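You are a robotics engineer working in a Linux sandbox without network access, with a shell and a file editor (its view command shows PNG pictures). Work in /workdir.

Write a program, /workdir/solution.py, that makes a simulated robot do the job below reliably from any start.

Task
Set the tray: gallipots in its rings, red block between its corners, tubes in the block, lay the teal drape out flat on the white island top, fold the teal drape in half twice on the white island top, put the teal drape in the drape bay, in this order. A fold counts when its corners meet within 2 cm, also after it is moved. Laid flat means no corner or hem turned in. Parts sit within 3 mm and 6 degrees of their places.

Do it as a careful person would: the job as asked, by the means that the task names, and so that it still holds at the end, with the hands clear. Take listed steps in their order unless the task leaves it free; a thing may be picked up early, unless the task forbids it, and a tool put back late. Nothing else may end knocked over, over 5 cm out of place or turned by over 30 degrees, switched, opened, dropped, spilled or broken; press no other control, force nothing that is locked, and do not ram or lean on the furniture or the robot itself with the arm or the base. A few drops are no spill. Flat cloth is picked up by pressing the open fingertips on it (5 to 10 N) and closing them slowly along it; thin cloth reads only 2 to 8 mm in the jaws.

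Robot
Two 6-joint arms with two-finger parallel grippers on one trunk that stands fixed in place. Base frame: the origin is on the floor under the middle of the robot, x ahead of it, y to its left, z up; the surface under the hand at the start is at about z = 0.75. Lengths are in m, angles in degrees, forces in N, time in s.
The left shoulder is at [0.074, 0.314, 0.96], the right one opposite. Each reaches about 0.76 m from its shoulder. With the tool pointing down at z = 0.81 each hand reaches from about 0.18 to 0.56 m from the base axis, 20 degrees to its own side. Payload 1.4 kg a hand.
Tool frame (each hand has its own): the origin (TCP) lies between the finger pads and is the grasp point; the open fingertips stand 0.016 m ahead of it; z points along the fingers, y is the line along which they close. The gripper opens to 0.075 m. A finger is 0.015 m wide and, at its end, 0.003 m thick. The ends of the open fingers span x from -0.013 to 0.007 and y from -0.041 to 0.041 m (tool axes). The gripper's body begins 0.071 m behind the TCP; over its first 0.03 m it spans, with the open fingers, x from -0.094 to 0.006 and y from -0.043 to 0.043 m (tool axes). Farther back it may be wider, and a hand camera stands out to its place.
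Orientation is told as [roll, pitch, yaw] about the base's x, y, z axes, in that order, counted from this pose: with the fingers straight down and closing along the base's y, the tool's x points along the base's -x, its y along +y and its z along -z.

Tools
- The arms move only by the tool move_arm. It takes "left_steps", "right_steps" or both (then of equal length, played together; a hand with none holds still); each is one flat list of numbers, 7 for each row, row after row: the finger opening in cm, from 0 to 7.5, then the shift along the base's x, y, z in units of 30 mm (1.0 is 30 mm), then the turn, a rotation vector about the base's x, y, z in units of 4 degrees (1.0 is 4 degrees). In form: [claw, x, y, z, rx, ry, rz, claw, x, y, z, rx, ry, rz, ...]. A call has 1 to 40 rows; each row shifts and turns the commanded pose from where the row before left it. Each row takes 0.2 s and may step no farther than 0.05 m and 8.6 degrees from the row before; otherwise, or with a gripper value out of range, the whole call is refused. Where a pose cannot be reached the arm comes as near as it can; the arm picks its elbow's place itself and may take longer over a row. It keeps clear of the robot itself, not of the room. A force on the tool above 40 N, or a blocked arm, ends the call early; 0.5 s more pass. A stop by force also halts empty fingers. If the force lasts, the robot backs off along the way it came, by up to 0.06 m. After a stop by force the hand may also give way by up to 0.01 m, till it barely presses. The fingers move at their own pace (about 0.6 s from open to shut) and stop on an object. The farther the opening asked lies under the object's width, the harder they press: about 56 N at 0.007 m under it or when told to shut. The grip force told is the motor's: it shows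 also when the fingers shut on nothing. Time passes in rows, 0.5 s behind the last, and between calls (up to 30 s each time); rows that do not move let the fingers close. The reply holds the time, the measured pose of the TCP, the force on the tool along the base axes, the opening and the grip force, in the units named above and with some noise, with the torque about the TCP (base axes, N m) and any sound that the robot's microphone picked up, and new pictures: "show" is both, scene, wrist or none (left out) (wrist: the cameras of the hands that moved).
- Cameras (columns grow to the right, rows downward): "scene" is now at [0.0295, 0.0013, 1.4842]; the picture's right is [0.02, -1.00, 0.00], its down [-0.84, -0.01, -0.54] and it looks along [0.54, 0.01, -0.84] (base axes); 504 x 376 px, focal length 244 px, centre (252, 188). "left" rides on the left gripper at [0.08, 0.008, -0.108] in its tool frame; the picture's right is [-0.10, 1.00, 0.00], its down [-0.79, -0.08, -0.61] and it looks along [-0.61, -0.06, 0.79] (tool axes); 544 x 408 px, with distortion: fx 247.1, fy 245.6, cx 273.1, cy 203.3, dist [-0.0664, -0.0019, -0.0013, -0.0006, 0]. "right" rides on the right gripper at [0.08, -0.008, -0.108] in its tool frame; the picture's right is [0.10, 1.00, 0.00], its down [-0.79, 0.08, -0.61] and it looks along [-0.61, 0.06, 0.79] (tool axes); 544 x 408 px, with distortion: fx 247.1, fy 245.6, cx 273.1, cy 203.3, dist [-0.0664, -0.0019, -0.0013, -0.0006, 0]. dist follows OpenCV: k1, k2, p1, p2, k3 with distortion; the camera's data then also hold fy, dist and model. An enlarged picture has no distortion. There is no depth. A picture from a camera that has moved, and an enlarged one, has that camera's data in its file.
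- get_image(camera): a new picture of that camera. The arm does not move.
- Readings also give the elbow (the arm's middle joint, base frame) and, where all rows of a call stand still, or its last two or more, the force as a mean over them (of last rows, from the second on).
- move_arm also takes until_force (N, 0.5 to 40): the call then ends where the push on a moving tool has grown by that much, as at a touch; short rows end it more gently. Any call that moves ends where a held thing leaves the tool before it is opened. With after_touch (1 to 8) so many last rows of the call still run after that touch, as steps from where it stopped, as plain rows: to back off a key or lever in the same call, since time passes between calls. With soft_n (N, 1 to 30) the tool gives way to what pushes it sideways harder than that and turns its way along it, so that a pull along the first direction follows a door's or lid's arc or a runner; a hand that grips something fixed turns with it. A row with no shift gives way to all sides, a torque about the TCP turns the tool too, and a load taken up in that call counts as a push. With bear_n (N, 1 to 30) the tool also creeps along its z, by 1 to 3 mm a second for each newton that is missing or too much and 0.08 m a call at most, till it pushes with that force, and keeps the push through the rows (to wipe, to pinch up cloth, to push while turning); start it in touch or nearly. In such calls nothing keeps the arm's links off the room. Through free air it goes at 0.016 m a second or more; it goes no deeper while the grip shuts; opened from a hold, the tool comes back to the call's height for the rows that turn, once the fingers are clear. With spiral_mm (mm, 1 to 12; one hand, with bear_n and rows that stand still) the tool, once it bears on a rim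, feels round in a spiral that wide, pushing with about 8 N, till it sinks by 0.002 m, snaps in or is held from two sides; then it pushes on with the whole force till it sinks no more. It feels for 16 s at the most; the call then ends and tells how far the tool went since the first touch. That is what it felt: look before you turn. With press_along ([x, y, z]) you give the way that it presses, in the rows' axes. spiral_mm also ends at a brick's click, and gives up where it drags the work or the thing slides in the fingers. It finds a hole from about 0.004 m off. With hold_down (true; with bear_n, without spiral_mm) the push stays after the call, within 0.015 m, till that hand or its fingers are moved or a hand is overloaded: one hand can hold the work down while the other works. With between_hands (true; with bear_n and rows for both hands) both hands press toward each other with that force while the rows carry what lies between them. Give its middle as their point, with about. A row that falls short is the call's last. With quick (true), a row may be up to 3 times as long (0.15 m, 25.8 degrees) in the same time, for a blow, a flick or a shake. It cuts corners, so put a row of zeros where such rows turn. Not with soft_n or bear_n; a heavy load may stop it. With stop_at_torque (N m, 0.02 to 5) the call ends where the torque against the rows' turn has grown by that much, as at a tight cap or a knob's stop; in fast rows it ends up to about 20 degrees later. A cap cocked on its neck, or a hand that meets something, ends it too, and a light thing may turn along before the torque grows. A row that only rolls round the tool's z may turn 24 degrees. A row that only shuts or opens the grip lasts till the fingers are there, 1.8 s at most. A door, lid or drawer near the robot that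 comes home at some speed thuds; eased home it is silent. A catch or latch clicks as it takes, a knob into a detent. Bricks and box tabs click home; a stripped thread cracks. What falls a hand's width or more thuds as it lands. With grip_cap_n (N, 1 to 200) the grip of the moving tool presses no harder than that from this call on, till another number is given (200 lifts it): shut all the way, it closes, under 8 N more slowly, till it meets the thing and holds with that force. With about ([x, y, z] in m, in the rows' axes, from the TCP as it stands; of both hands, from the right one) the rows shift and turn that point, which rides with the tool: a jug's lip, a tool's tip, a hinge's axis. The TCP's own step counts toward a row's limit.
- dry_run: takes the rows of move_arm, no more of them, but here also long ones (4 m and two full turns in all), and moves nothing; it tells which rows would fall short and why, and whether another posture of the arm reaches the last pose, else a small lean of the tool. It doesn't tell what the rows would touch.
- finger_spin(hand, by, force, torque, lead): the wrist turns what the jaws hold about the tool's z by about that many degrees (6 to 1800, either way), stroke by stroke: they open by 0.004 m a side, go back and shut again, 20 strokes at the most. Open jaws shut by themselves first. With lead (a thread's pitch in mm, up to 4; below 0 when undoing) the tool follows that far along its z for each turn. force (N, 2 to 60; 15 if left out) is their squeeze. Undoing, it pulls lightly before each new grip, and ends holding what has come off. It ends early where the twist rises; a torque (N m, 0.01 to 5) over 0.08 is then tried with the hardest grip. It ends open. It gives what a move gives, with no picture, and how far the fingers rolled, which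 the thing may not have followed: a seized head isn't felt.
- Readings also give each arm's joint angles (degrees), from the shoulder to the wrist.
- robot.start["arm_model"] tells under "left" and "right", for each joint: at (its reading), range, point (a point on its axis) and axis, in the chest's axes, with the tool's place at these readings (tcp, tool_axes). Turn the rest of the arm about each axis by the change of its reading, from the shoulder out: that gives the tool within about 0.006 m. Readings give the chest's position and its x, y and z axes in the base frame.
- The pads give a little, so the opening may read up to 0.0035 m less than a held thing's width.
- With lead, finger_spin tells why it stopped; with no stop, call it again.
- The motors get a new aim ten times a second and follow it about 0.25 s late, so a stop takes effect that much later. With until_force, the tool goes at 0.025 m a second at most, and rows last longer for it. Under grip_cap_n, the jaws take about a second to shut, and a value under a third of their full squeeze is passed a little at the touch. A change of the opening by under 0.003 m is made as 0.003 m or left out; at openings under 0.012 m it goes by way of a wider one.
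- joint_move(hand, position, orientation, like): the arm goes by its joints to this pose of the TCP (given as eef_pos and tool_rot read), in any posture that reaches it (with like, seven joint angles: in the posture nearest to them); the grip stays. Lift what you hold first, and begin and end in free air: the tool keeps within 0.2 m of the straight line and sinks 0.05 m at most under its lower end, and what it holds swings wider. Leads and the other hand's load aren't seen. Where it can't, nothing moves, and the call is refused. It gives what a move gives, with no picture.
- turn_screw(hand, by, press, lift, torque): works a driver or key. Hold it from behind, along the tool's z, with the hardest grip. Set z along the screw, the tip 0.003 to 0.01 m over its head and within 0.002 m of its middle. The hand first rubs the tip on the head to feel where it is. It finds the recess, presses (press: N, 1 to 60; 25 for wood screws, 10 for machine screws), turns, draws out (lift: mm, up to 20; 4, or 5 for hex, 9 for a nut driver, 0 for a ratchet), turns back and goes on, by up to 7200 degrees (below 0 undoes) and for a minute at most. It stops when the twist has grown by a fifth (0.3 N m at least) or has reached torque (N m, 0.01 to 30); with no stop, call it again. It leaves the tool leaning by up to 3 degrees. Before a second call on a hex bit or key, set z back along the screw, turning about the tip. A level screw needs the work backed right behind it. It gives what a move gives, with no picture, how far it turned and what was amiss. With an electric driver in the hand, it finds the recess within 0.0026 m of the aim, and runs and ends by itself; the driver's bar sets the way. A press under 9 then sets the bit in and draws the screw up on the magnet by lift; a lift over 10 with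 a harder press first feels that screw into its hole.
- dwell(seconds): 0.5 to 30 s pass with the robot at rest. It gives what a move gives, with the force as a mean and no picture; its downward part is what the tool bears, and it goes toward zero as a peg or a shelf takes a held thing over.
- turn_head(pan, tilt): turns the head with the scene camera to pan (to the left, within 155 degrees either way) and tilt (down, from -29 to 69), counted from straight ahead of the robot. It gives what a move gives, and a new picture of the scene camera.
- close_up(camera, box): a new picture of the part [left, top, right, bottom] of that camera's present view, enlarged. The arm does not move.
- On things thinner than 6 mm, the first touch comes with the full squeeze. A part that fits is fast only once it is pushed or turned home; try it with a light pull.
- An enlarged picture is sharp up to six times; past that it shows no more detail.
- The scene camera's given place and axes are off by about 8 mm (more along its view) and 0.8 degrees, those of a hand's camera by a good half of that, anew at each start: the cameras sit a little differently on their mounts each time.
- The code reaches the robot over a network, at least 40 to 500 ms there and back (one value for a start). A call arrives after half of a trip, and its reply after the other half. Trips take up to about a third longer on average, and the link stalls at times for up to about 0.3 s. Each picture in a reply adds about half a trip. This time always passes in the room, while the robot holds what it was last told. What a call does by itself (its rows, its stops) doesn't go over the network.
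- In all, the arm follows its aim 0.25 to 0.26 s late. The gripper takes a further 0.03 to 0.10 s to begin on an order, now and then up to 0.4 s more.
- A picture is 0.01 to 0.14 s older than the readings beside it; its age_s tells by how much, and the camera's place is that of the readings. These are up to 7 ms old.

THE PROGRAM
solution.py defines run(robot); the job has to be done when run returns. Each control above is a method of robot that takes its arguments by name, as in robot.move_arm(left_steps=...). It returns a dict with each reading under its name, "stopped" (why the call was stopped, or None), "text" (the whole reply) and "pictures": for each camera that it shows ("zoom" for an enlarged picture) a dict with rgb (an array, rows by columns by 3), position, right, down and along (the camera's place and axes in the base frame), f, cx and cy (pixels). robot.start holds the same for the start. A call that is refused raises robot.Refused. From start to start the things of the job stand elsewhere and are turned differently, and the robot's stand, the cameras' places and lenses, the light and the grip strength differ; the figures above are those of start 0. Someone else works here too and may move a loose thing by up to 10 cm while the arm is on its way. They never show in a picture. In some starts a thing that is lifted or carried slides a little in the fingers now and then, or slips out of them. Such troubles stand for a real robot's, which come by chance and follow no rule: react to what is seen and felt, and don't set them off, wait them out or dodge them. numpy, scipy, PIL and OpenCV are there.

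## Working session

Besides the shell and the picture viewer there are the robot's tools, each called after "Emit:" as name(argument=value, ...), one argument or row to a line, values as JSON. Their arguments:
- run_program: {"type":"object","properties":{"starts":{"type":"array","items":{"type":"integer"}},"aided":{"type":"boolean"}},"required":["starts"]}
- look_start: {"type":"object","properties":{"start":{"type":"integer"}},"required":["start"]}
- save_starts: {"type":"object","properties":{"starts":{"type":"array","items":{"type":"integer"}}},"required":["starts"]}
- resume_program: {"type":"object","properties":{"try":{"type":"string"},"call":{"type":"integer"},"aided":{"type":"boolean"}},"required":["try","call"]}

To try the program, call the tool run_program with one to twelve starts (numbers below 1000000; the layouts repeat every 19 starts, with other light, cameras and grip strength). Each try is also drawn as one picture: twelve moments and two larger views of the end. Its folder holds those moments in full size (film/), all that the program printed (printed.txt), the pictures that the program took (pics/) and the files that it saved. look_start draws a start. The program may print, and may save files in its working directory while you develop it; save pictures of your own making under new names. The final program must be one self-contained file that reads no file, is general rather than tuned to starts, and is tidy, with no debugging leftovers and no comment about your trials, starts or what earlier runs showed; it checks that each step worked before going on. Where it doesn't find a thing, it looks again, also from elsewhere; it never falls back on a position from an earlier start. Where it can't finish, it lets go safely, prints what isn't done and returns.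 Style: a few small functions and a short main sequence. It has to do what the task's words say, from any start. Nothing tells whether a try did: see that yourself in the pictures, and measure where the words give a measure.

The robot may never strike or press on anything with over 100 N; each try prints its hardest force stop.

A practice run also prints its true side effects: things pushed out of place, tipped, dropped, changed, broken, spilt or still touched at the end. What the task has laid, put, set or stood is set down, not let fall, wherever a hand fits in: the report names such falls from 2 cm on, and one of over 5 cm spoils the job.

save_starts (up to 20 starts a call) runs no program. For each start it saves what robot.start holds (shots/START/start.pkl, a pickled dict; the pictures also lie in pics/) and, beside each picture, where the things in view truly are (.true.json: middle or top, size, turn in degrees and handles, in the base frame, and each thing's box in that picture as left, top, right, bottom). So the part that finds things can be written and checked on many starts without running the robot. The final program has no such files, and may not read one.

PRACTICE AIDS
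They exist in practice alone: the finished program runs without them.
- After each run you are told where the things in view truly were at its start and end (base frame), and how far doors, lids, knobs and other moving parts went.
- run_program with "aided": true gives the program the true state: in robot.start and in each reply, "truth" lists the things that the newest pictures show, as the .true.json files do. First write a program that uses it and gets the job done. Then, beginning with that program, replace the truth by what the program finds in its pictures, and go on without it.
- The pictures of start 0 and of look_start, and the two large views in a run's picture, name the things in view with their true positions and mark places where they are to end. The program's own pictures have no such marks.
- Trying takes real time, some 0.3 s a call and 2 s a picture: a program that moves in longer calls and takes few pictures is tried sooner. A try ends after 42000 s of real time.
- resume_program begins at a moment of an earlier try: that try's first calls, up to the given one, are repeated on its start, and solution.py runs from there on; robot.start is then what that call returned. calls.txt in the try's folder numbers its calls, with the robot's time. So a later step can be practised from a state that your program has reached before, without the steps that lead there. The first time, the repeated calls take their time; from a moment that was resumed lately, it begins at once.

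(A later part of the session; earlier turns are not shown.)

```bash
cd /workdir; cat dev/p1_base.py
```

```text
"""Sets the transfer tray, then spreads the teal drape, folds it twice and lays it in its bay."""
import cv2
import numpy as np
from scipy.optimize import least_squares
from scipy.spatial.transform import Rotation

TOP = 0.75                     # height of the island top
FLOOR = TOP + 0.004            # height of the tray's floor
UP = np.array([0.0, 0.0, 1.0])
FINGERS_DOWN = np.diag([-1.0, 1.0, -1.0])
OPEN = 0.075


class Failed(Exception):
    """A step did not work, and trying again has not helped."""


# ---------------------------------------------------------------- geometry

def turn(vector):
    return cv2.Rodrigues(np.asarray(vector, float))[0]


def turn_between(a, b):
    return Rotation.from_matrix(b[:3, :3] @ a[:3, :3].T).as_rotvec()


def frame(origin, axes=np.eye(3)):
    pose = np.eye(4)
    pose[:3, :3], pose[:3, 3] = axes, origin
    return pose


def shifted(pose, shift, spin=(0, 0, 0)):
    """The pose moved, and turned about its own origin, in base axes."""
    return frame(pose[:3, 3] + shift, turn(spin) @ pose[:3, :3])


def gap(a, b):
    return np.r_[b[:3, 3] - a[:3, 3], turn_between(a, b)]


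def placed(pose, points):
    return np.asarray(points, float) @ pose[:3, :3].T + pose[:3, 3]


def level(xy, z):
    return np.array([xy[0], xy[1], z])


def unit(vector):
    return vector / np.linalg.norm(vector, axis=-1, keepdims=True)


def heading(vector):
    return np.degrees(np.arctan2(vector[1], vector[0]))


def toward(yaw):
    return np.array([np.cos(np.radians(yaw)), np.sin(np.radians(yaw)), 0.0])


def wrapped(angle, period=360):
    return (angle + period / 2) % period - period / 2


def hand_pose(point, yaw, lean=0.0):
    """Tool pose with a level closing line, the fingers leaning towards yaw."""
    return frame(point, turn(UP * np.radians(yaw)) @ turn([0, -np.radians(lean), 0]) @ FINGERS_DOWN)


class View:
    """A picture with its camera: `told` is the camera's pose as read, `pose` the corrected one."""

    def __init__(self, picture, correct):
        axes = np.stack([picture["right"], picture["down"], picture["along"]], axis=1)
        self.told = frame(picture["position"], Rotation.from_matrix(axes).as_matrix())
        self.correct = correct
        self.pose = correct(self.told)
        self.lens = np.array([[picture["f"], 0, picture["cx"] - 0.5],
                              [0, picture.get("fy", picture["f"]), picture["cy"] - 0.5], [0, 0, 1]])
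        self.dist = np.array(picture.get("dist", np.zeros(5)), float)
        self.rgb = balanced(picture["rgb"])
        self.size = np.array(self.rgb.shape[1::-1])

    @property
    def origin(self):
        return self.pose[:3, 3]

    def project(self, points):
        local = placed(np.linalg.inv(self.pose), points)
        flat = local[..., :2] / np.maximum(local[..., 2:], 1e-3)
        x, y = np.moveaxis(np.clip(flat, -1.6, 1.6), -1, 0)
        k1, k2, p1, p2, k3 = self.dist
        r2 = x * x + y * y
        k = 1 + r2 * (k1 + r2 * (k2 + r2 * k3))
        bent = [x * k + 2 * p1 * x * y + p2 * (r2 + 2 * x * x), y * k + 2 * p2 * x * y + p1 * (r2 + 2 * y * y)]
        return np.stack(bent, axis=-1) * self.lens.diagonal()[:2] + self.lens[:2, 2]

    def local_rays(self, pixels):
        pixels = np.asarray(pixels, float).reshape(-1, 1, 2)
        if not len(pixels):
            return np.zeros((0, 3))
        flat = cv2.undistortPointsIter(pixels, self.lens, self.dist, None, None, (3, 20, 1e-6))[:, 0]
        return np.c_[flat, np.ones(len(flat))]

    def rays(self, pixels):
        return self.local_rays(pixels) @ self.pose[:3, :3].T

    def on_level(self, pixels, z):
        return meet_level(self.origin, self.rays(pixels), z)

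    def shows(self, pixels, margin=3):
        return np.all((pixels > margin) & (pixels < self.size - 1 - margin), axis=-1)

    def sample(self, image, points):
        return sample(image, self.project(points))


def meet_level(origin, rays, z):
    return origin + rays * ((z - origin[2]) / np.minimum(rays[:, 2], -1e-6))[:, None]


def sample(image, pixels):
    """Image values at fractional pixels, which come as rows by columns by 2."""
    pixels = pixels.astype(np.float32)
    return cv2.remap(image, pixels[..., 0], pixels[..., 1], cv2.INTER_LINEAR, borderMode=cv2.BORDER_REPLICATE)


def balanced(rgb):
    """The picture without its colour cast, judged from the pixels that are nearly grey."""
    some = rgb[::4, ::4].reshape(-1, 3).astype(np.float32)
    some = some[(some.max(1) < 250) & (some.min(1) > 0.55 * some.max(1)) & (some.min(1) > 50)]
    cast = np.median(some / some.mean(1, keepdims=True), axis=0) if len(some) > 50 else np.ones(3)
    return (rgb / cast).astype(np.float32)


# ---------------------------------------------------------------- arms

JOINTS = [0, 1, 3, 4, 5, 6]                                    # the third reading is no joint
FRICTION = np.radians([0.2, 0.55, 0.45, 0.45, 0.4, 0.35])      # how far a moving joint trails its aim
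STIFFNESS = np.array([80.0, 80, 80, 20, 10, 10])               # N m / rad
ELBOW_BENT = np.radians(27)
STAND = np.array([0.17, 0.44, 0.852])                          # the arms keep out of this box round the robot
HAND_BALLS = np.array([[0.08, 0, -0.108, 0.026], [0.03, 0, -0.14, 0.015],          # camera and its rod
                       [-0.044, 0.018, -0.112, 0.046], [-0.044, -0.018, -0.112, 0.046],
                       [-0.01, 0.042, -0.09, 0.018], [-0.01, -0.042, -0.09, 0.018], [-0.03, 0, -0.06, 0.035]])
LINK_RADII = (0.06, 0.045, 0.04, 0.04)


class Arm:
    """Kinematics of one arm, with the errors of its joint readings and of its camera's mount."""

    def __init__(self, side, start):
        model, chest = start["arm_model"][side], np.array(start["chest position"])
        self.side = side
        self.zero = np.radians(model["at"])[JOINTS]
        self.limits = np.radians(model["range"])[JOINTS] + np.radians([4, -4])
        self.limits[2, 0] = ELBOW_BENT
        self.points = np.array(model["point"])[JOINTS] + chest
        self.axes = unit(np.array(model["axis"])[JOINTS])
        self.tool = frame(model["tcp"] + chest, Rotation.from_matrix(np.transpose(model["tool_axes"])).as_matrix())
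        self.offsets, self.mount = np.zeros(6), np.zeros(6)
        self.lead = np.array([-FRICTION, FRICTION])   # aim minus angle, turning down and up
        self.way = np.zeros(6)
        self.obstacles = np.zeros((0, 4))
        self.read(start)
        self.aim, self.opening = self.angles, OPEN

    def read(self, reply):
        axes = Rotation.from_euler("xyz", reply[self.side + "_tool_rot"], degrees=True).as_matrix()
        told = frame(reply[self.side + "_eef_pos"], axes @ FINGERS_DOWN)
        self.angles = np.radians(reply[self.side + "_joint angles"])[JOINTS]
        pose, jacobian = self.forward(self.angles)
        weight = np.array([1, 1, 1, 0.1, 0.1, 0.1])
        self.angles = self.angles + damped_solve(jacobian * weight[:, None], gap(pose, told) * weight, 0.05)
        self.told = told
        self.width = reply[self.side + "_width"]
        self.force = np.array(reply[self.side + "_contact_force"])

    def chain(self, angles):
        """The joints' points and axes, and the tool's pose, at these joint angles."""
        chain, points, axes = np.eye(4), [], []
        for point, axis, angle in zip(self.points, self.axes, angles - self.zero):
            points.append(placed(chain, point))
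            axes.append(chain[:3, :3] @ axis)
            spin = turn(axis * angle)
            chain = chain @ frame(point - spin @ point, spin)
        return np.array(points), np.array(axes), chain @ self.tool

    def forward(self, angles):
        """Tool pose and Jacobian at these joint angles."""
        points, axes, pose = self.chain(angles)
        return pose, np.vstack([np.cross(axes, pose[:3, 3] - points).T, axes.T])

    def hull(self, angles):
        """Balls, as x, y, z and radius, that cover the hand and then the arm."""
        points, _, pose = self.chain(angles)
        links = [np.c_[np.linspace(a, b, 7), np.full(7, radius)]
                 for a, b, radius in zip(points[1:], points[2:], LINK_RADII)]
        return np.vstack([np.c_[placed(pose, HAND_BALLS[:, :3]), HAND_BALLS[:, 3]], *links])

    def solve(self, pose, angles=None):
        """Joint readings that put the tool at this true pose, and whether they reach it."""
        if angles is None:
            swing = np.radians(self.bearing(pose[:3, 3])) * self.axes[0, 2]
            angles = np.r_[swing, np.radians([25, 95, 50, 90, 0])]
        weight = np.array([1, 1, 1, 0.2, 0.2, 0.2])
        for _ in range(30):
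            now, jacobian = self.forward(angles + self.offsets)
            error = gap(now, pose) * weight
            if np.linalg.norm(error) < 5e-5:
                break
            step = damped_solve(jacobian * weight[:, None], error, 0.01)
            angles = np.clip(angles + step * min(1, 0.4 / np.abs(step).max()), *self.limits.T)
        return angles, np.linalg.norm(error) < 1e-3

    def reaches(self, *poses):
        """Whether the poses are within reach, with some room to spare, and clear of what is around."""
        solved = (self.solve(pose) for pose in poses)
        return all(found and np.all(np.abs(angles[:, None] - self.limits) > 0.05) and self.room(angles) > 0
                   for angles, found in solved)

    def room(self, angles):
        """The hand's distance from the robot's stand, from the tray's rim and from what stands up."""
        told, true = self.hull(angles)[:len(HAND_BALLS)], self.hull(angles + self.offsets)
        stand = (np.abs(told[:, :3]) - told[:, 3:] - STAND).max(1).min()
        return min(stand, (true[:, 2] - true[:, 3]).min() - TOP - 0.025, ball_gap(true, self.obstacles))

    def bearing(self, point):
        return heading(point - self.points[0])

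    def true_tool(self, angles, told, offsets):
        return self.forward(angles + offsets)[0] @ np.linalg.inv(self.forward(angles)[0]) @ told

    @property
    def pose(self):
        return self.true_tool(self.angles, self.told, self.offsets)

    @property
    def point(self):
        return self.pose[:3, 3]

    def camera_correction(self):
        """A function from the camera's told pose to its true one, for the present posture."""
        angles, told = self.angles, self.told

        def correct(camera, errors=None):
            errors = np.r_[self.offsets, self.mount] if errors is None else errors
            on_tool = shifted(np.linalg.inv(told) @ camera, errors[6:9], errors[9:])
            return self.true_tool(angles, told, errors[:6]) @ on_tool
        return correct

    def aims(self, poses, push):
        """Joint aims that follow the poses, leading friction and pushing with the given force."""
        angles, aims = self.angles, []
        for pose in poses:
            before, angles = angles, self.solve(pose, angles)[0]
            if np.linalg.norm(self.forward(angles + self.offsets)[0][:3, 3] - pose[:3, 3]) > 0.01:
                raise Failed(f"a place is out of the {self.side} arm's reach")
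            self.way = np.clip(self.way + (angles - before) / np.radians(0.06), -1, 1)
            lead = (self.lead[0] * (1 - self.way) + self.lead[1] * (1 + self.way)) / 2
            aims.append(angles + lead + self.forward(angles)[1][:3].T @ push / STIFFNESS)
        self.goal = angles
        return aims

    def learn_lead(self):
        self.aim = self.angles + np.clip(self.aim - self.angles, -0.035, 0.035)
        short = np.clip(self.goal - self.angles, -0.01, 0.01) * 0.6
        self.lead += np.outer([1, 0], short * (self.way < -0.5)) + np.outer([0, 1], short * (self.way > 0.5))
        self.lead = np.clip(self.lead, np.array([-3 * FRICTION, -FRICTION]), np.array([FRICTION, 3 * FRICTION]))

    def row(self, aim, opening):
        step = gap(self.forward(self.aim)[0], self.forward(aim)[0])
        self.aim = aim
        return [opening * 100, *(step[:3] / 0.03), *(np.degrees(step[3:]) / 4)]


def ball_gap(some, others):
    gaps = np.linalg.norm(some[:, None, :3] - others[:, :3], axis=2) - some[:, 3:] - others[:, 3]
    return gaps.min(initial=1.0)


def damped_solve(matrix, wanted, damping):
    return matrix.T @ np.linalg.solve(matrix @ matrix.T + damping ** 2 * np.eye(len(wanted)), wanted)


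def steps_needed(a, b, shift, degrees):
    step = gap(a, b)
    return max(1, int(np.ceil(max(np.linalg.norm(step[:3]) / shift, np.degrees(np.linalg.norm(step[3:])) / degrees))))


class Rig:
    """The robot: moves its arms along true poses and takes pictures with corrected cameras."""

    def __init__(self, robot):
        self.robot = robot
        self.left, self.right = self.arms = [Arm(side, robot.start) for side in ("left", "right")]
        self.head_errors = np.zeros(6)
        self.scene = self.view(robot.start["pictures"]["scene"])

    def view(self, picture, arm=None):
        return View(picture, arm.camera_correction() if arm else self.correct_head)

    def correct_head(self, camera, errors=None):
        errors = self.head_errors if errors is None else errors
        return camera @ frame(errors[:3], turn(errors[3:]))

    def call(self, tool, **arguments):
        reply = getattr(self.robot, tool)(**arguments)
        for arm in self.arms:
            if arm.side + "_eef_pos" in reply:
                arm.read(reply)
        return reply

    def look(self, arm=None):
        """A whole picture from this arm's camera, or from the head's."""
        camera = arm.side if arm else "scene"
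        view = self.view(self.call("get_image", camera=camera)["pictures"][camera], arm)
        if not arm:
            self.scene = view
        return view

    def zoom(self, points):
        """A picture from the head's camera, enlarged to hold these points."""
        pixels, size = self.scene.project(points), self.scene.size
        half = size / 2 * np.clip((np.ptp(pixels, axis=0) / size).max(), 1 / 6, 1)
        middle = np.clip((pixels.min(0) + pixels.max(0)) / 2, half, size - half)
        box = [int(round(edge)) for edge in (*(middle - half), *(middle + half))]
        return self.view(self.call("close_up", camera="scene", box=box)["pictures"]["zoom"])

    def play(self, aims, openings=None, **options):
        """Sends the arms through joint aims; returns why they were stopped, or None."""
        if self.clearance(aims) < 0.008:
            raise Failed("the arms would get in each other's way")
        rows = {arm: [] for arm in aims}
        for index in range(len(next(iter(aims.values())))):
            ends = {arm: (arm.aim, aims[arm][index]) for arm in aims}
            parts = max(steps_needed(arm.forward(a)[0], arm.forward(b)[0], 0.047, 8) for arm, (a, b) in ends.items())
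            for arm, (a, b) in ends.items():
                opening = openings[arm][index] if openings else arm.opening
                rows[arm] += [arm.row(a + (b - a) * (part + 1) / parts, opening) for part in range(parts)]
                arm.opening = opening
        for first in range(0, len(next(iter(rows.values()))), 40):
            steps = {arm.side + "_steps": np.ravel(rows[arm][first:first + 40]).tolist() for arm in aims}
            reply = self.call("move_arm", **steps, **options)
            halted = [arm for arm in aims if reply["stopped"] or f"{arm.side} hand out of reach" in reply["text"]]
            for arm in halted:
                arm.aim, arm.way = arm.angles, np.zeros(6)
            if halted:
                return reply["stopped"] or "out of reach"
        return None

    def clearance(self, aims):
        """How near the arms come to each other on their way through these joint aims."""
        count = len(next(iter(aims.values())))
        hulls = [[arm.hull(angles + arm.offsets) for angles in aims.get(arm, [arm.angles] * count)] for arm in self.arms]
        return min(map(ball_gap, *hulls))

    def move(self, paths, speed=0.18, push=(0, 0, 0), learn=True, **options):
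        """Takes each arm in straight lines through its poses, all in step."""
        last, poses = {arm: arm.pose for arm in paths}, {arm: [] for arm in paths}
        for index in range(len(next(iter(paths.values())))):
            count = max(steps_needed(last[arm], paths[arm][index], speed * 0.2, 7.5) for arm in paths)
            for arm in paths:
                step = gap(last[arm], paths[arm][index])
                poses[arm] += [shifted(last[arm], step[:3] * part, step[3:] * part)
                               for part in np.arange(1, count + 1) / count]
                last[arm] = paths[arm][index]
        stopped = self.play({arm: arm.aims(poses[arm], np.array(push)) for arm in paths}, **options)
        if learn and not stopped and not np.any(push):
            for arm in paths:
                arm.learn_lead()
        return stopped

    def travel(self, goals, **options):
        """Swings each arm through the free air to its pose, round its own base and evenly in height."""
        if not all(arm.solve(pose)[1] for arm, pose in goals.items()):
            raise Failed("a place is out of reach")
        ends = {arm: (arm.angles, arm.solve(pose)[0]) for arm, pose in goals.items()}
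        count = max(max(steps_needed(arm.pose, goals[arm], 0.033, 5.5), int(np.abs(b - a).max() / 0.11))
                    for arm, (a, b) in ends.items())
        paths = {arm: [arm.forward(angles + arm.offsets)[0] for angles in np.linspace(a, b, count + 1)[1:]]
                 for arm, (a, b) in ends.items()}
        for arm, path in paths.items():
            for pose, z in zip(path, np.linspace(arm.point[2], path[-1][2, 3], count + 1)[1:]):
                pose[2, 3] = z
        return self.move(paths, speed=0.23, **options)

    def settle(self, poses, within=0.001, tries=4):
        """Repeats a move until friction leaves the tools no farther off than that."""
        for _ in range(tries):
            off = {arm: [pose] for arm, pose in poses.items() if np.linalg.norm(pose[:3, 3] - arm.point) > within}
            if not off or self.move(off):
                break

    def grip(self, arms, opening, steps=1, **options):
        openings = {arm: np.linspace(arm.opening, opening, steps + 1)[1:] for arm in arms}
        return self.play({arm: [arm.aim] * steps for arm in arms}, openings, **options)
```

```bash
cd /workdir; cat dev/p2_calib.py dev/p4_drape_sight.py dev/dbg.py
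```

```text
# ---------------------------------------------------------------- outlines and shapes

def colours(view, blur=0.7):
    return cv2.split(cv2.GaussianBlur(view.rgb, (0, 0), blur))


def grown(mask, pixels):
    return cv2.dilate(mask.astype(np.uint8), np.ones((3, 3)), iterations=int(pixels)) > 0


def blobs(mask, least=10):
    """The connected parts of a mask, largest first."""
    count, labels, stats, _ = cv2.connectedComponentsWithStats(mask.astype(np.uint8))
    areas = stats[1:, cv2.CC_STAT_AREA]
    return [labels == index + 1 for index in np.argsort(-areas)[:40] if areas[index] >= least]


def pixels_of(mask):
    return np.argwhere(mask)[:, ::-1]


def outline(view, mask, shade):
    """Pixels round a mask, each moved to where the shade rises most steeply outwards."""
    contours = cv2.findContours(mask.astype(np.uint8), cv2.RETR_LIST, cv2.CHAIN_APPROX_NONE)[0]
    pixels = np.vstack([contour[:, 0] for contour in contours if len(contour) > 10] + [np.zeros((0, 2), int)])
    if not len(pixels):
        return pixels
    pixels = pixels[::1 + len(pixels) // 1500]
    soft = cv2.GaussianBlur(mask.astype(np.float32), (0, 0), 1.2)
    slope = np.stack([cv2.Sobel(soft, -1, 1, 0), cv2.Sobel(soft, -1, 0, 1)], axis=-1)
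    out = -unit(slope[pixels[:, 1], pixels[:, 0]] + 1e-6)
    steps = np.arange(-2.5, 4.1, 0.25)
    profile = sample(shade, pixels[:, None] + out[:, None] * steps[:, None])
    rise = profile[:, 4:] - profile[:, :-4]
    best, top = rise.argmax(1), rise.max(1)
    weight = np.maximum(rise - 0.6 * top[:, None], 0) * (np.abs(np.arange(rise.shape[1]) - best[:, None]) < 7)
    pixels = pixels + out * (weight @ steps[2:-2] / (weight.sum(1) + 1e-9))[:, None]
    return pixels[(top > 6) & (best > 0) & (best < rise.shape[1] - 1) & view.shows(pixels)]


def box_distance(x, y, half_x, half_y):
    dx, dy = np.abs(x) - half_x, np.abs(y) - half_y
    return np.hypot(np.maximum(dx, 0), np.maximum(dy, 0)) + np.minimum(np.maximum(dx, dy), 0)


def robust_fit(misses, start, sizes, scales):
    """Least squares that heeds outliers less and less."""
    for scale in scales:
        fit = least_squares(misses, start, loss="cauchy", f_scale=scale, x_scale=sizes, max_nfev=30)
        start = fit.x
    return fit


# ---------------------------------------------------------------- the tray's blue marks

# The tray's frame lies on its floor, in the middle of the row of marks, x towards the drape bay.
RINGS = np.array([[0, 0.0894, 0], [0, 0.0194, 0]])
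CORNERS = np.array([0, -0.0738, 0])
MARK_HEIGHT = 0.006
BAY = np.array([0.186, 0, 0])
TRAY_RIM = np.array([[-0.057, 0.13, 0.016], [-0.057, -0.13, 0.016], [0.313, -0.13, 0.016], [0.313, 0.13, 0.016]])


def marks_distance(points):
    """Distance of tray points from the rings and corners, which both widen towards their tops."""
    x, y, z = points.T
    flare = 0.0016 * np.maximum(0, 2 * z / MARK_HEIGHT - 1)
    radius = np.minimum(*[np.hypot(x, y - ring[1]) for ring in RINGS])
    x, y = np.abs(x) - 0.0199, np.abs(y - CORNERS[1]) - 0.0341
    wall, leg = (0.0031 - flare) / 2, 0.00665
    return np.minimum.reduce([np.maximum(radius - 0.0249, 0.0208 + flare - radius),
                              box_distance(x + wall, y + leg, wall, leg), box_distance(x + leg, y + wall, leg, wall)])


def marks_misses(camera, rays):
    """How far rays from a camera, posed in the tray's frame, are from grazing the marks."""
    rays = rays @ camera[:3, :3].T
    return np.min([marks_distance(meet_level(camera[:3, 3], rays, z)) for z in np.linspace(0, MARK_HEIGHT, 5)], axis=0)


def blue_mask(view):
    red, green, blue = colours(view)
    blueness = (blue - red) / (blue + red + 8)
    sure = (blueness > 0.28) & (blue > green * 1.15) & (blue - red > 20)
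    maybe = ((blueness > 0.17) & (blue > green * 1.05)) | (red < 22)
    return cv2.morphologyEx((maybe & grown(sure, max(3, view.lens[0, 0] / 60))).astype(np.uint8),
                            cv2.MORPH_CLOSE, np.ones((3, 3))) > 0


def tray_frame(place):
    return frame(level(place, FLOOR), turn(UP * place[2]))


def grid_of(xs, ys, z):
    return np.stack([*np.meshgrid(xs, ys, indexing="ij"), np.full((len(xs), len(ys)), z)], axis=-1)


def search_tray(view):
    """Where a whole picture shows the marks, as x, y and turn, or None."""
    red, _, blue = colours(view, 0.5)
    grid = grid_of(np.arange(0.1, 0.75, 0.002), np.arange(-0.5, 0.65, 0.002), FLOOR + MARK_HEIGHT / 2)
    blueness = view.sample(np.clip((blue - red) / (blue + red + 30), 0, 0.3), grid)
    patch = grid_of(np.arange(-35, 36) * 0.002, np.arange(-70, 71) * 0.002, 0.0)
    best = (0.45, None)
    for yaw in np.radians(np.arange(-30, 31, 3)):
        marks = marks_distance(patch.reshape(-1, 3) @ turn(UP * yaw)).reshape(patch.shape[:2]) < 0.0005
        match = cv2.matchTemplate(blueness, cv2.GaussianBlur(marks.astype(np.float32), (0, 0), 1.3),
                                  cv2.TM_CCOEFF_NORMED)
        row, column = np.unravel_index(match.argmax(), match.shape)
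        if match.max() > best[0]:
            best = (match.max(), np.r_[grid[row + 35, column + 70, :2], yaw])
    return best[1]


def sight_marks(view, tray, doubt=0.07, hidden=None):
    """The camera's pose in the tray's frame and the weight of that finding, or None."""
    pixels = outline(view, blue_mask(view), view.rgb[..., 0] * 0.8 + view.rgb[..., 1] * 0.2)
    if hidden is not None:
        pixels = pixels[~hidden[tuple(np.round(pixels).astype(int).T[::-1])]]
    guess, rays = np.linalg.inv(tray) @ view.pose, view.local_rays(pixels)
    near = marks_distance(meet_level(guess[:3, 3], rays @ guess[:3, :3].T, 0.003)) < doubt + 0.005
    rays = rays[near]
    if len(rays) < 120:
        return None

    def camera(twist):
        return frame(twist[:3], turn(twist[3:])) @ guess

    def misses(twist, skip=1, inside=-1.0):
        leaning = twist[2:] * [3, 1, 1, 1] * 0.0002 / min(doubt, 0.03)
        return np.r_[np.maximum(marks_misses(camera(twist), rays[::skip]), inside), leaning]
    grid, starts = np.arange(-doubt, doubt + 1e-6, 0.005) if doubt > 0.005 else [0], []
    for start in sorted((np.array([x, y, 0, 0, 0, 0]) for x in grid for y in grid),
                        key=lambda twist: np.minimum(misses(twist, 8, 0), 0.008).sum()):
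        if len(starts) < 4 and all(np.linalg.norm(start - other) > 0.012 for other in starts):
            starts.append(start)
    sizes = [0.002] * 3 + [0.02] * 3
    rough = min((robust_fit(lambda twist: misses(twist, 4, 0), start, sizes, [0.004, 0.001]) for start in starts),
                key=lambda fit: fit.cost)
    fit = robust_fit(misses, rough.x, sizes, [0.001, 0.0004])
    if np.median(np.abs(fit.fun)) > 0.0005:
        return None
    spread = np.linalg.inv(fit.jac.T @ fit.jac + 1e-9 * np.eye(6)) * 0.0008 ** 2
    return camera(fit.x), spread


def sight_fingertips(view, arm):
    """Rays to the two open fingertips in the camera's axes, or None."""
    shade, tips = cv2.GaussianBlur(view.rgb.max(2), (0, 0), 0.7), []
    for column, row in view.project(placed(arm.pose, FINGERTIPS)).astype(int):
        part = cv2.resize(shade[row - 35:row + 45, column - 30:column + 30], None, fx=4, fy=4,
                          interpolation=cv2.INTER_CUBIC)
        dark, bright = np.percentile(part[-40:], 15), np.median(part[:60])
        finger = [blob for blob in blobs(part < dark + 0.4 * (bright - dark)) if blob[-1].any()]
        if bright < 2 * dark or not finger:
            return None
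        columns, rows = pixels_of(finger[0]).T
        tips.append([column - 30.4 + columns[rows < rows.min() + 8].mean() / 4, row - 35.4 + rows.min() / 4])
    return unit(view.local_rays(tips))


FINGERTIPS = np.array([[0.003, 0.0392, 0.0155], [0.003, -0.0392, 0.0155]])
ARM_DOUBT = np.r_[np.radians([0.4, 0.5, 0.7, 3, 3, 3]), [0.005] * 3, np.radians([0.45] * 3)]
HEAD_DOUBT = np.r_[0.006, 0.006, 0.012, np.radians([0.8] * 3)]
SIGHT_DOUBT = np.r_[[0.0007] * 3, np.radians([0.2] * 3)]


def calibrate(rig, place, sightings, fingertips):
    """Finds the tray's place and the errors of arms and cameras that agree with all sightings."""
    owners = {rig.left: slice(3, 15), rig.right: slice(15, 27), None: slice(27, 33)}
    doubts = np.r_[ARM_DOUBT, ARM_DOUBT, HEAD_DOUBT]
    weights = [np.linalg.cholesky(np.linalg.inv(spread + np.diag(SIGHT_DOUBT ** 2))).T for *_, spread in sightings]

    def misses(values):
        found = [values[3:] / doubts]
        for (arm, view, camera, _), weight in zip(sightings, weights):
            twist = np.linalg.inv(tray_frame(values)) @ view.correct(view.told, values[owners[arm]])
            found.append(weight @ gap(np.eye(4), twist @ np.linalg.inv(camera)))
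        for arm, on_tool, rays in fingertips:
            mount = values[owners[arm]][6:]
            expected = placed(np.linalg.inv(shifted(on_tool, mount[:3], mount[3:])), FINGERTIPS)
            found.append(np.ravel(unit(expected) - rays) / 0.003)
        return np.concatenate(found)
    values = least_squares(misses, np.r_[place, np.zeros(30)], loss="soft_l1", f_scale=2, x_scale=0.01).x
    for arm in rig.arms:
        arm.offsets, arm.mount = np.split(values[owners[arm]], 2)
    rig.head_errors = values[owners[None]]
    rig.scene.pose = rig.correct_head(rig.scene.told)
    return tray_frame(values)


def rest_pose(arm):
    side = np.sign(arm.points[0, 1])
    return hand_pose([0.17, side * 0.53, 0.94], side * 50)


def viewing_pose(point, yaw, lean, distance):
    """A hand pose from which the camera sees the point above the fingertips."""
    pose = hand_pose(point, yaw, lean)
    eye, sight = np.array([0.08, 0, -0.108]), unit(np.array([-0.22, 0, 0.97]))
    return shifted(pose, -pose[:3, :3] @ (eye + sight * distance))


def get_bearings(rig):
    """Finds the tray, and learns from its marks how the cameras and the hands really stand."""
    rig.travel({arm: rest_pose(arm) for arm in rig.arms})
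    for pan, tilt in ((-6, 58), (15, 55), (-25, 55), (0, 45)):
        rig.scene = rig.view(rig.call("turn_head", pan=pan, tilt=tilt)["pictures"]["scene"])
        place = search_tray(rig.scene)
        if place is not None:
            break
    else:
        raise Failed("the tray's marks were not found")
    tray, sightings, fingertips = tray_frame(place), [], []
    view = rig.zoom(placed(tray, [[-0.04, 0.14, 0], [0.04, -0.14, 0]]))
    seen = sight_marks(view, tray, 0.015)
    if not seen:
        raise Failed("the tray's marks were not made out")
    sightings.append((None, view, *seen))
    for arm in rig.arms:
        wanted, middle = len(sightings) + 4, arm.bearing(tray[:3, 3]) * 0.7
        for yaw, lean, distance in ((-40, 10, 0.24), (0, 0, 0.18), (40, 15, 0.22), (0, 28, 0.2),
                                    (-20, 20, 0.26), (20, 10, 0.26)):
            poses = (viewing_pose(placed(tray, [0, -0.002 * more, 0]), middle + yaw, lean + more, distance)
                     for more in range(0, 36, 4))
            pose = next((pose for pose in poses if arm.reaches(pose)), None)
            if pose is None:
                continue
            rig.travel({arm: pose})
            view = rig.look(arm)
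            seen, tips = sight_marks(view, tray), sight_fingertips(view, arm)
            if seen:
                sightings.append((arm, view, *seen))
            if tips is not None:
                fingertips.append((arm, np.linalg.inv(arm.told) @ view.told, tips))
            if len(sightings) == wanted:
                break
        if len(sightings) < wanted - 1:
            raise Failed(f"the {arm.side} hand's camera did not find the tray's marks")
        rig.travel({arm: rest_pose(arm)})
    return calibrate(rig, place, sightings, fingertips)



# ---------------------------------------------------------------- seeing the drape

CLOTH = TOP + 0.002            # height of the drape's hems


def teal_mask(view):
    red, green, blue = colours(view)
    return (green - red > 0.22 * (green + red) + 4) & (blue < 1.12 * green) & (blue > red)


def teal_outline(view):
    """Pixels along the drape's outline, where it shows against something light."""
    mask = teal_mask(view)
    pixels = outline(view, mask, view.rgb[..., 0])
    lightest = cv2.dilate(colours(view)[0], np.ones((7, 7)))
    return pixels[lightest[tuple(np.round(pixels).astype(int).T[::-1])] > 2.2 * np.median(view.rgb[..., 0][mask])]

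# ---- development only
import builtins, pickle, time
np.set_printoptions(precision=4,suppress=True,linewidth=200)
_LOG=open("log.txt","w")
def log(*a): builtins.print(*a,file=_LOG,flush=True)
TRUTH={}
_call=Rig.call
_N=[0]
_T=[time.process_time()]
def call(self,tool,**kw):
    cpu=time.process_time()-_T[0]
    r=_call(self,tool,**kw); _N[0]+=1; _T[0]=time.process_time()
    if r.get('truth'):
        names={t['name'] for t in r['truth']}
        for n in names: TRUTH[n]=[t for t in r['truth'] if t['name']==n]
    s=f"#{_N[0]} {tool} t={r.get('time')}"+(f" cpu={cpu:.1f}" if cpu>1 else '')
    for a in self.arms:
        if a.side+'_steps' in kw:
            e=''
            if hasattr(a,'goal'): e='err '+str(((a.forward(a.angles)[0]-a.forward(a.goal)[0])[:3,3]*1000).round(1))+str(np.degrees(a.angles-a.goal).round(1))
            s+=f" | {a.side[0]} n={len(kw[a.side+'_steps'])//7} at {a.point} {e} F{a.force} w={a.width} g={r[a.side+'_grasp_force']}"
    s+=' '+str({k:v for k,v in kw.items() if not k.endswith('_steps')} or '')
    extra=[l for l in r['text'].split('\n') if not l.startswith(('time','left_','right_','chest','head','left joints','right joints')) and 'times; it has' not in l]
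    log(s,*extra)
    return r
Rig.call=call
_view=Rig.view
VIEWS=[]
def view(self,picture,arm=None):
    v=_view(self,picture,arm); v.n=_N[0]
    pickle.dump(dict(n=_N[0],picture={k:x for k,x in picture.items()},pose=v.pose,side=arm and arm.side,tool=arm.pose if arm else None,width=arm.width if arm else None,arms=[a.pose for a in self.arms],state=[{k:x for k,x in a.__dict__.items()} for a in self.arms],head=self.head_errors,truth=dict(TRUTH)),open(f'view_{_N[0]:03d}.pkl','wb'))
    return v
Rig.view=view
def dump(rig,name,**extra):
    pickle.dump(dict(arms=[{k:v for k,v in a.__dict__.items()} for a in rig.arms],head=rig.head_errors,scene=(rig.scene.told,rig.scene.lens),n=_N[0],**extra),open(name+'.pkl','wb'))
    log('DUMP',name,'at call',_N[0])
def drape_truth(rig):
    t=TRUTH.get('teal drape')
    if t: log('DRAPE',{k:v for k,v in t[0].items() if k not in('name','corners')}); return np.array(t[0]['own_corners'])

def restore(robot):
    import base64
    st=pickle.loads(base64.b64decode(STATE))
    rig=Rig.__new__(Rig); rig.robot=robot; rig.arms=[]
    for d in st['arms']:
        a=Arm.__new__(Arm); a.obstacles=np.zeros((0,4)); a.__dict__.update(d); rig.arms.append(a)
    rig.left,rig.right=rig.arms; rig.head_errors=st['head']; _N[0]=st['n']
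    rig.look()
    return rig,st
def corners(rig=None):
    if rig: rig.look()
    t=TRUTH['teal drape'][0]; c=np.array(t['own_corners'])
    log('DRAPE',(c[:,:3]*1000).round().astype(int).tolist(),{k:v for k,v in t.items() if k not in('name','corners','own_corners','box','centre','size')})
    return c
def snap(rig,pts=None):
    c=corners(rig) if pts is None else pts
    m=np.array(TRUTH['teal drape'][0]['centre']); pts=np.vstack([c,m])
    return rig.zoom(np.vstack([pts+[0.06,0.06,0],pts-[0.06,0.06,0]]))

_clear=Rig.clearance
def clearance(self,aims):
    c=_clear(self,aims)
    if c<0.03: log('NOTE clearance',round(c,3))
    return c
Rig.clearance=clearance
```

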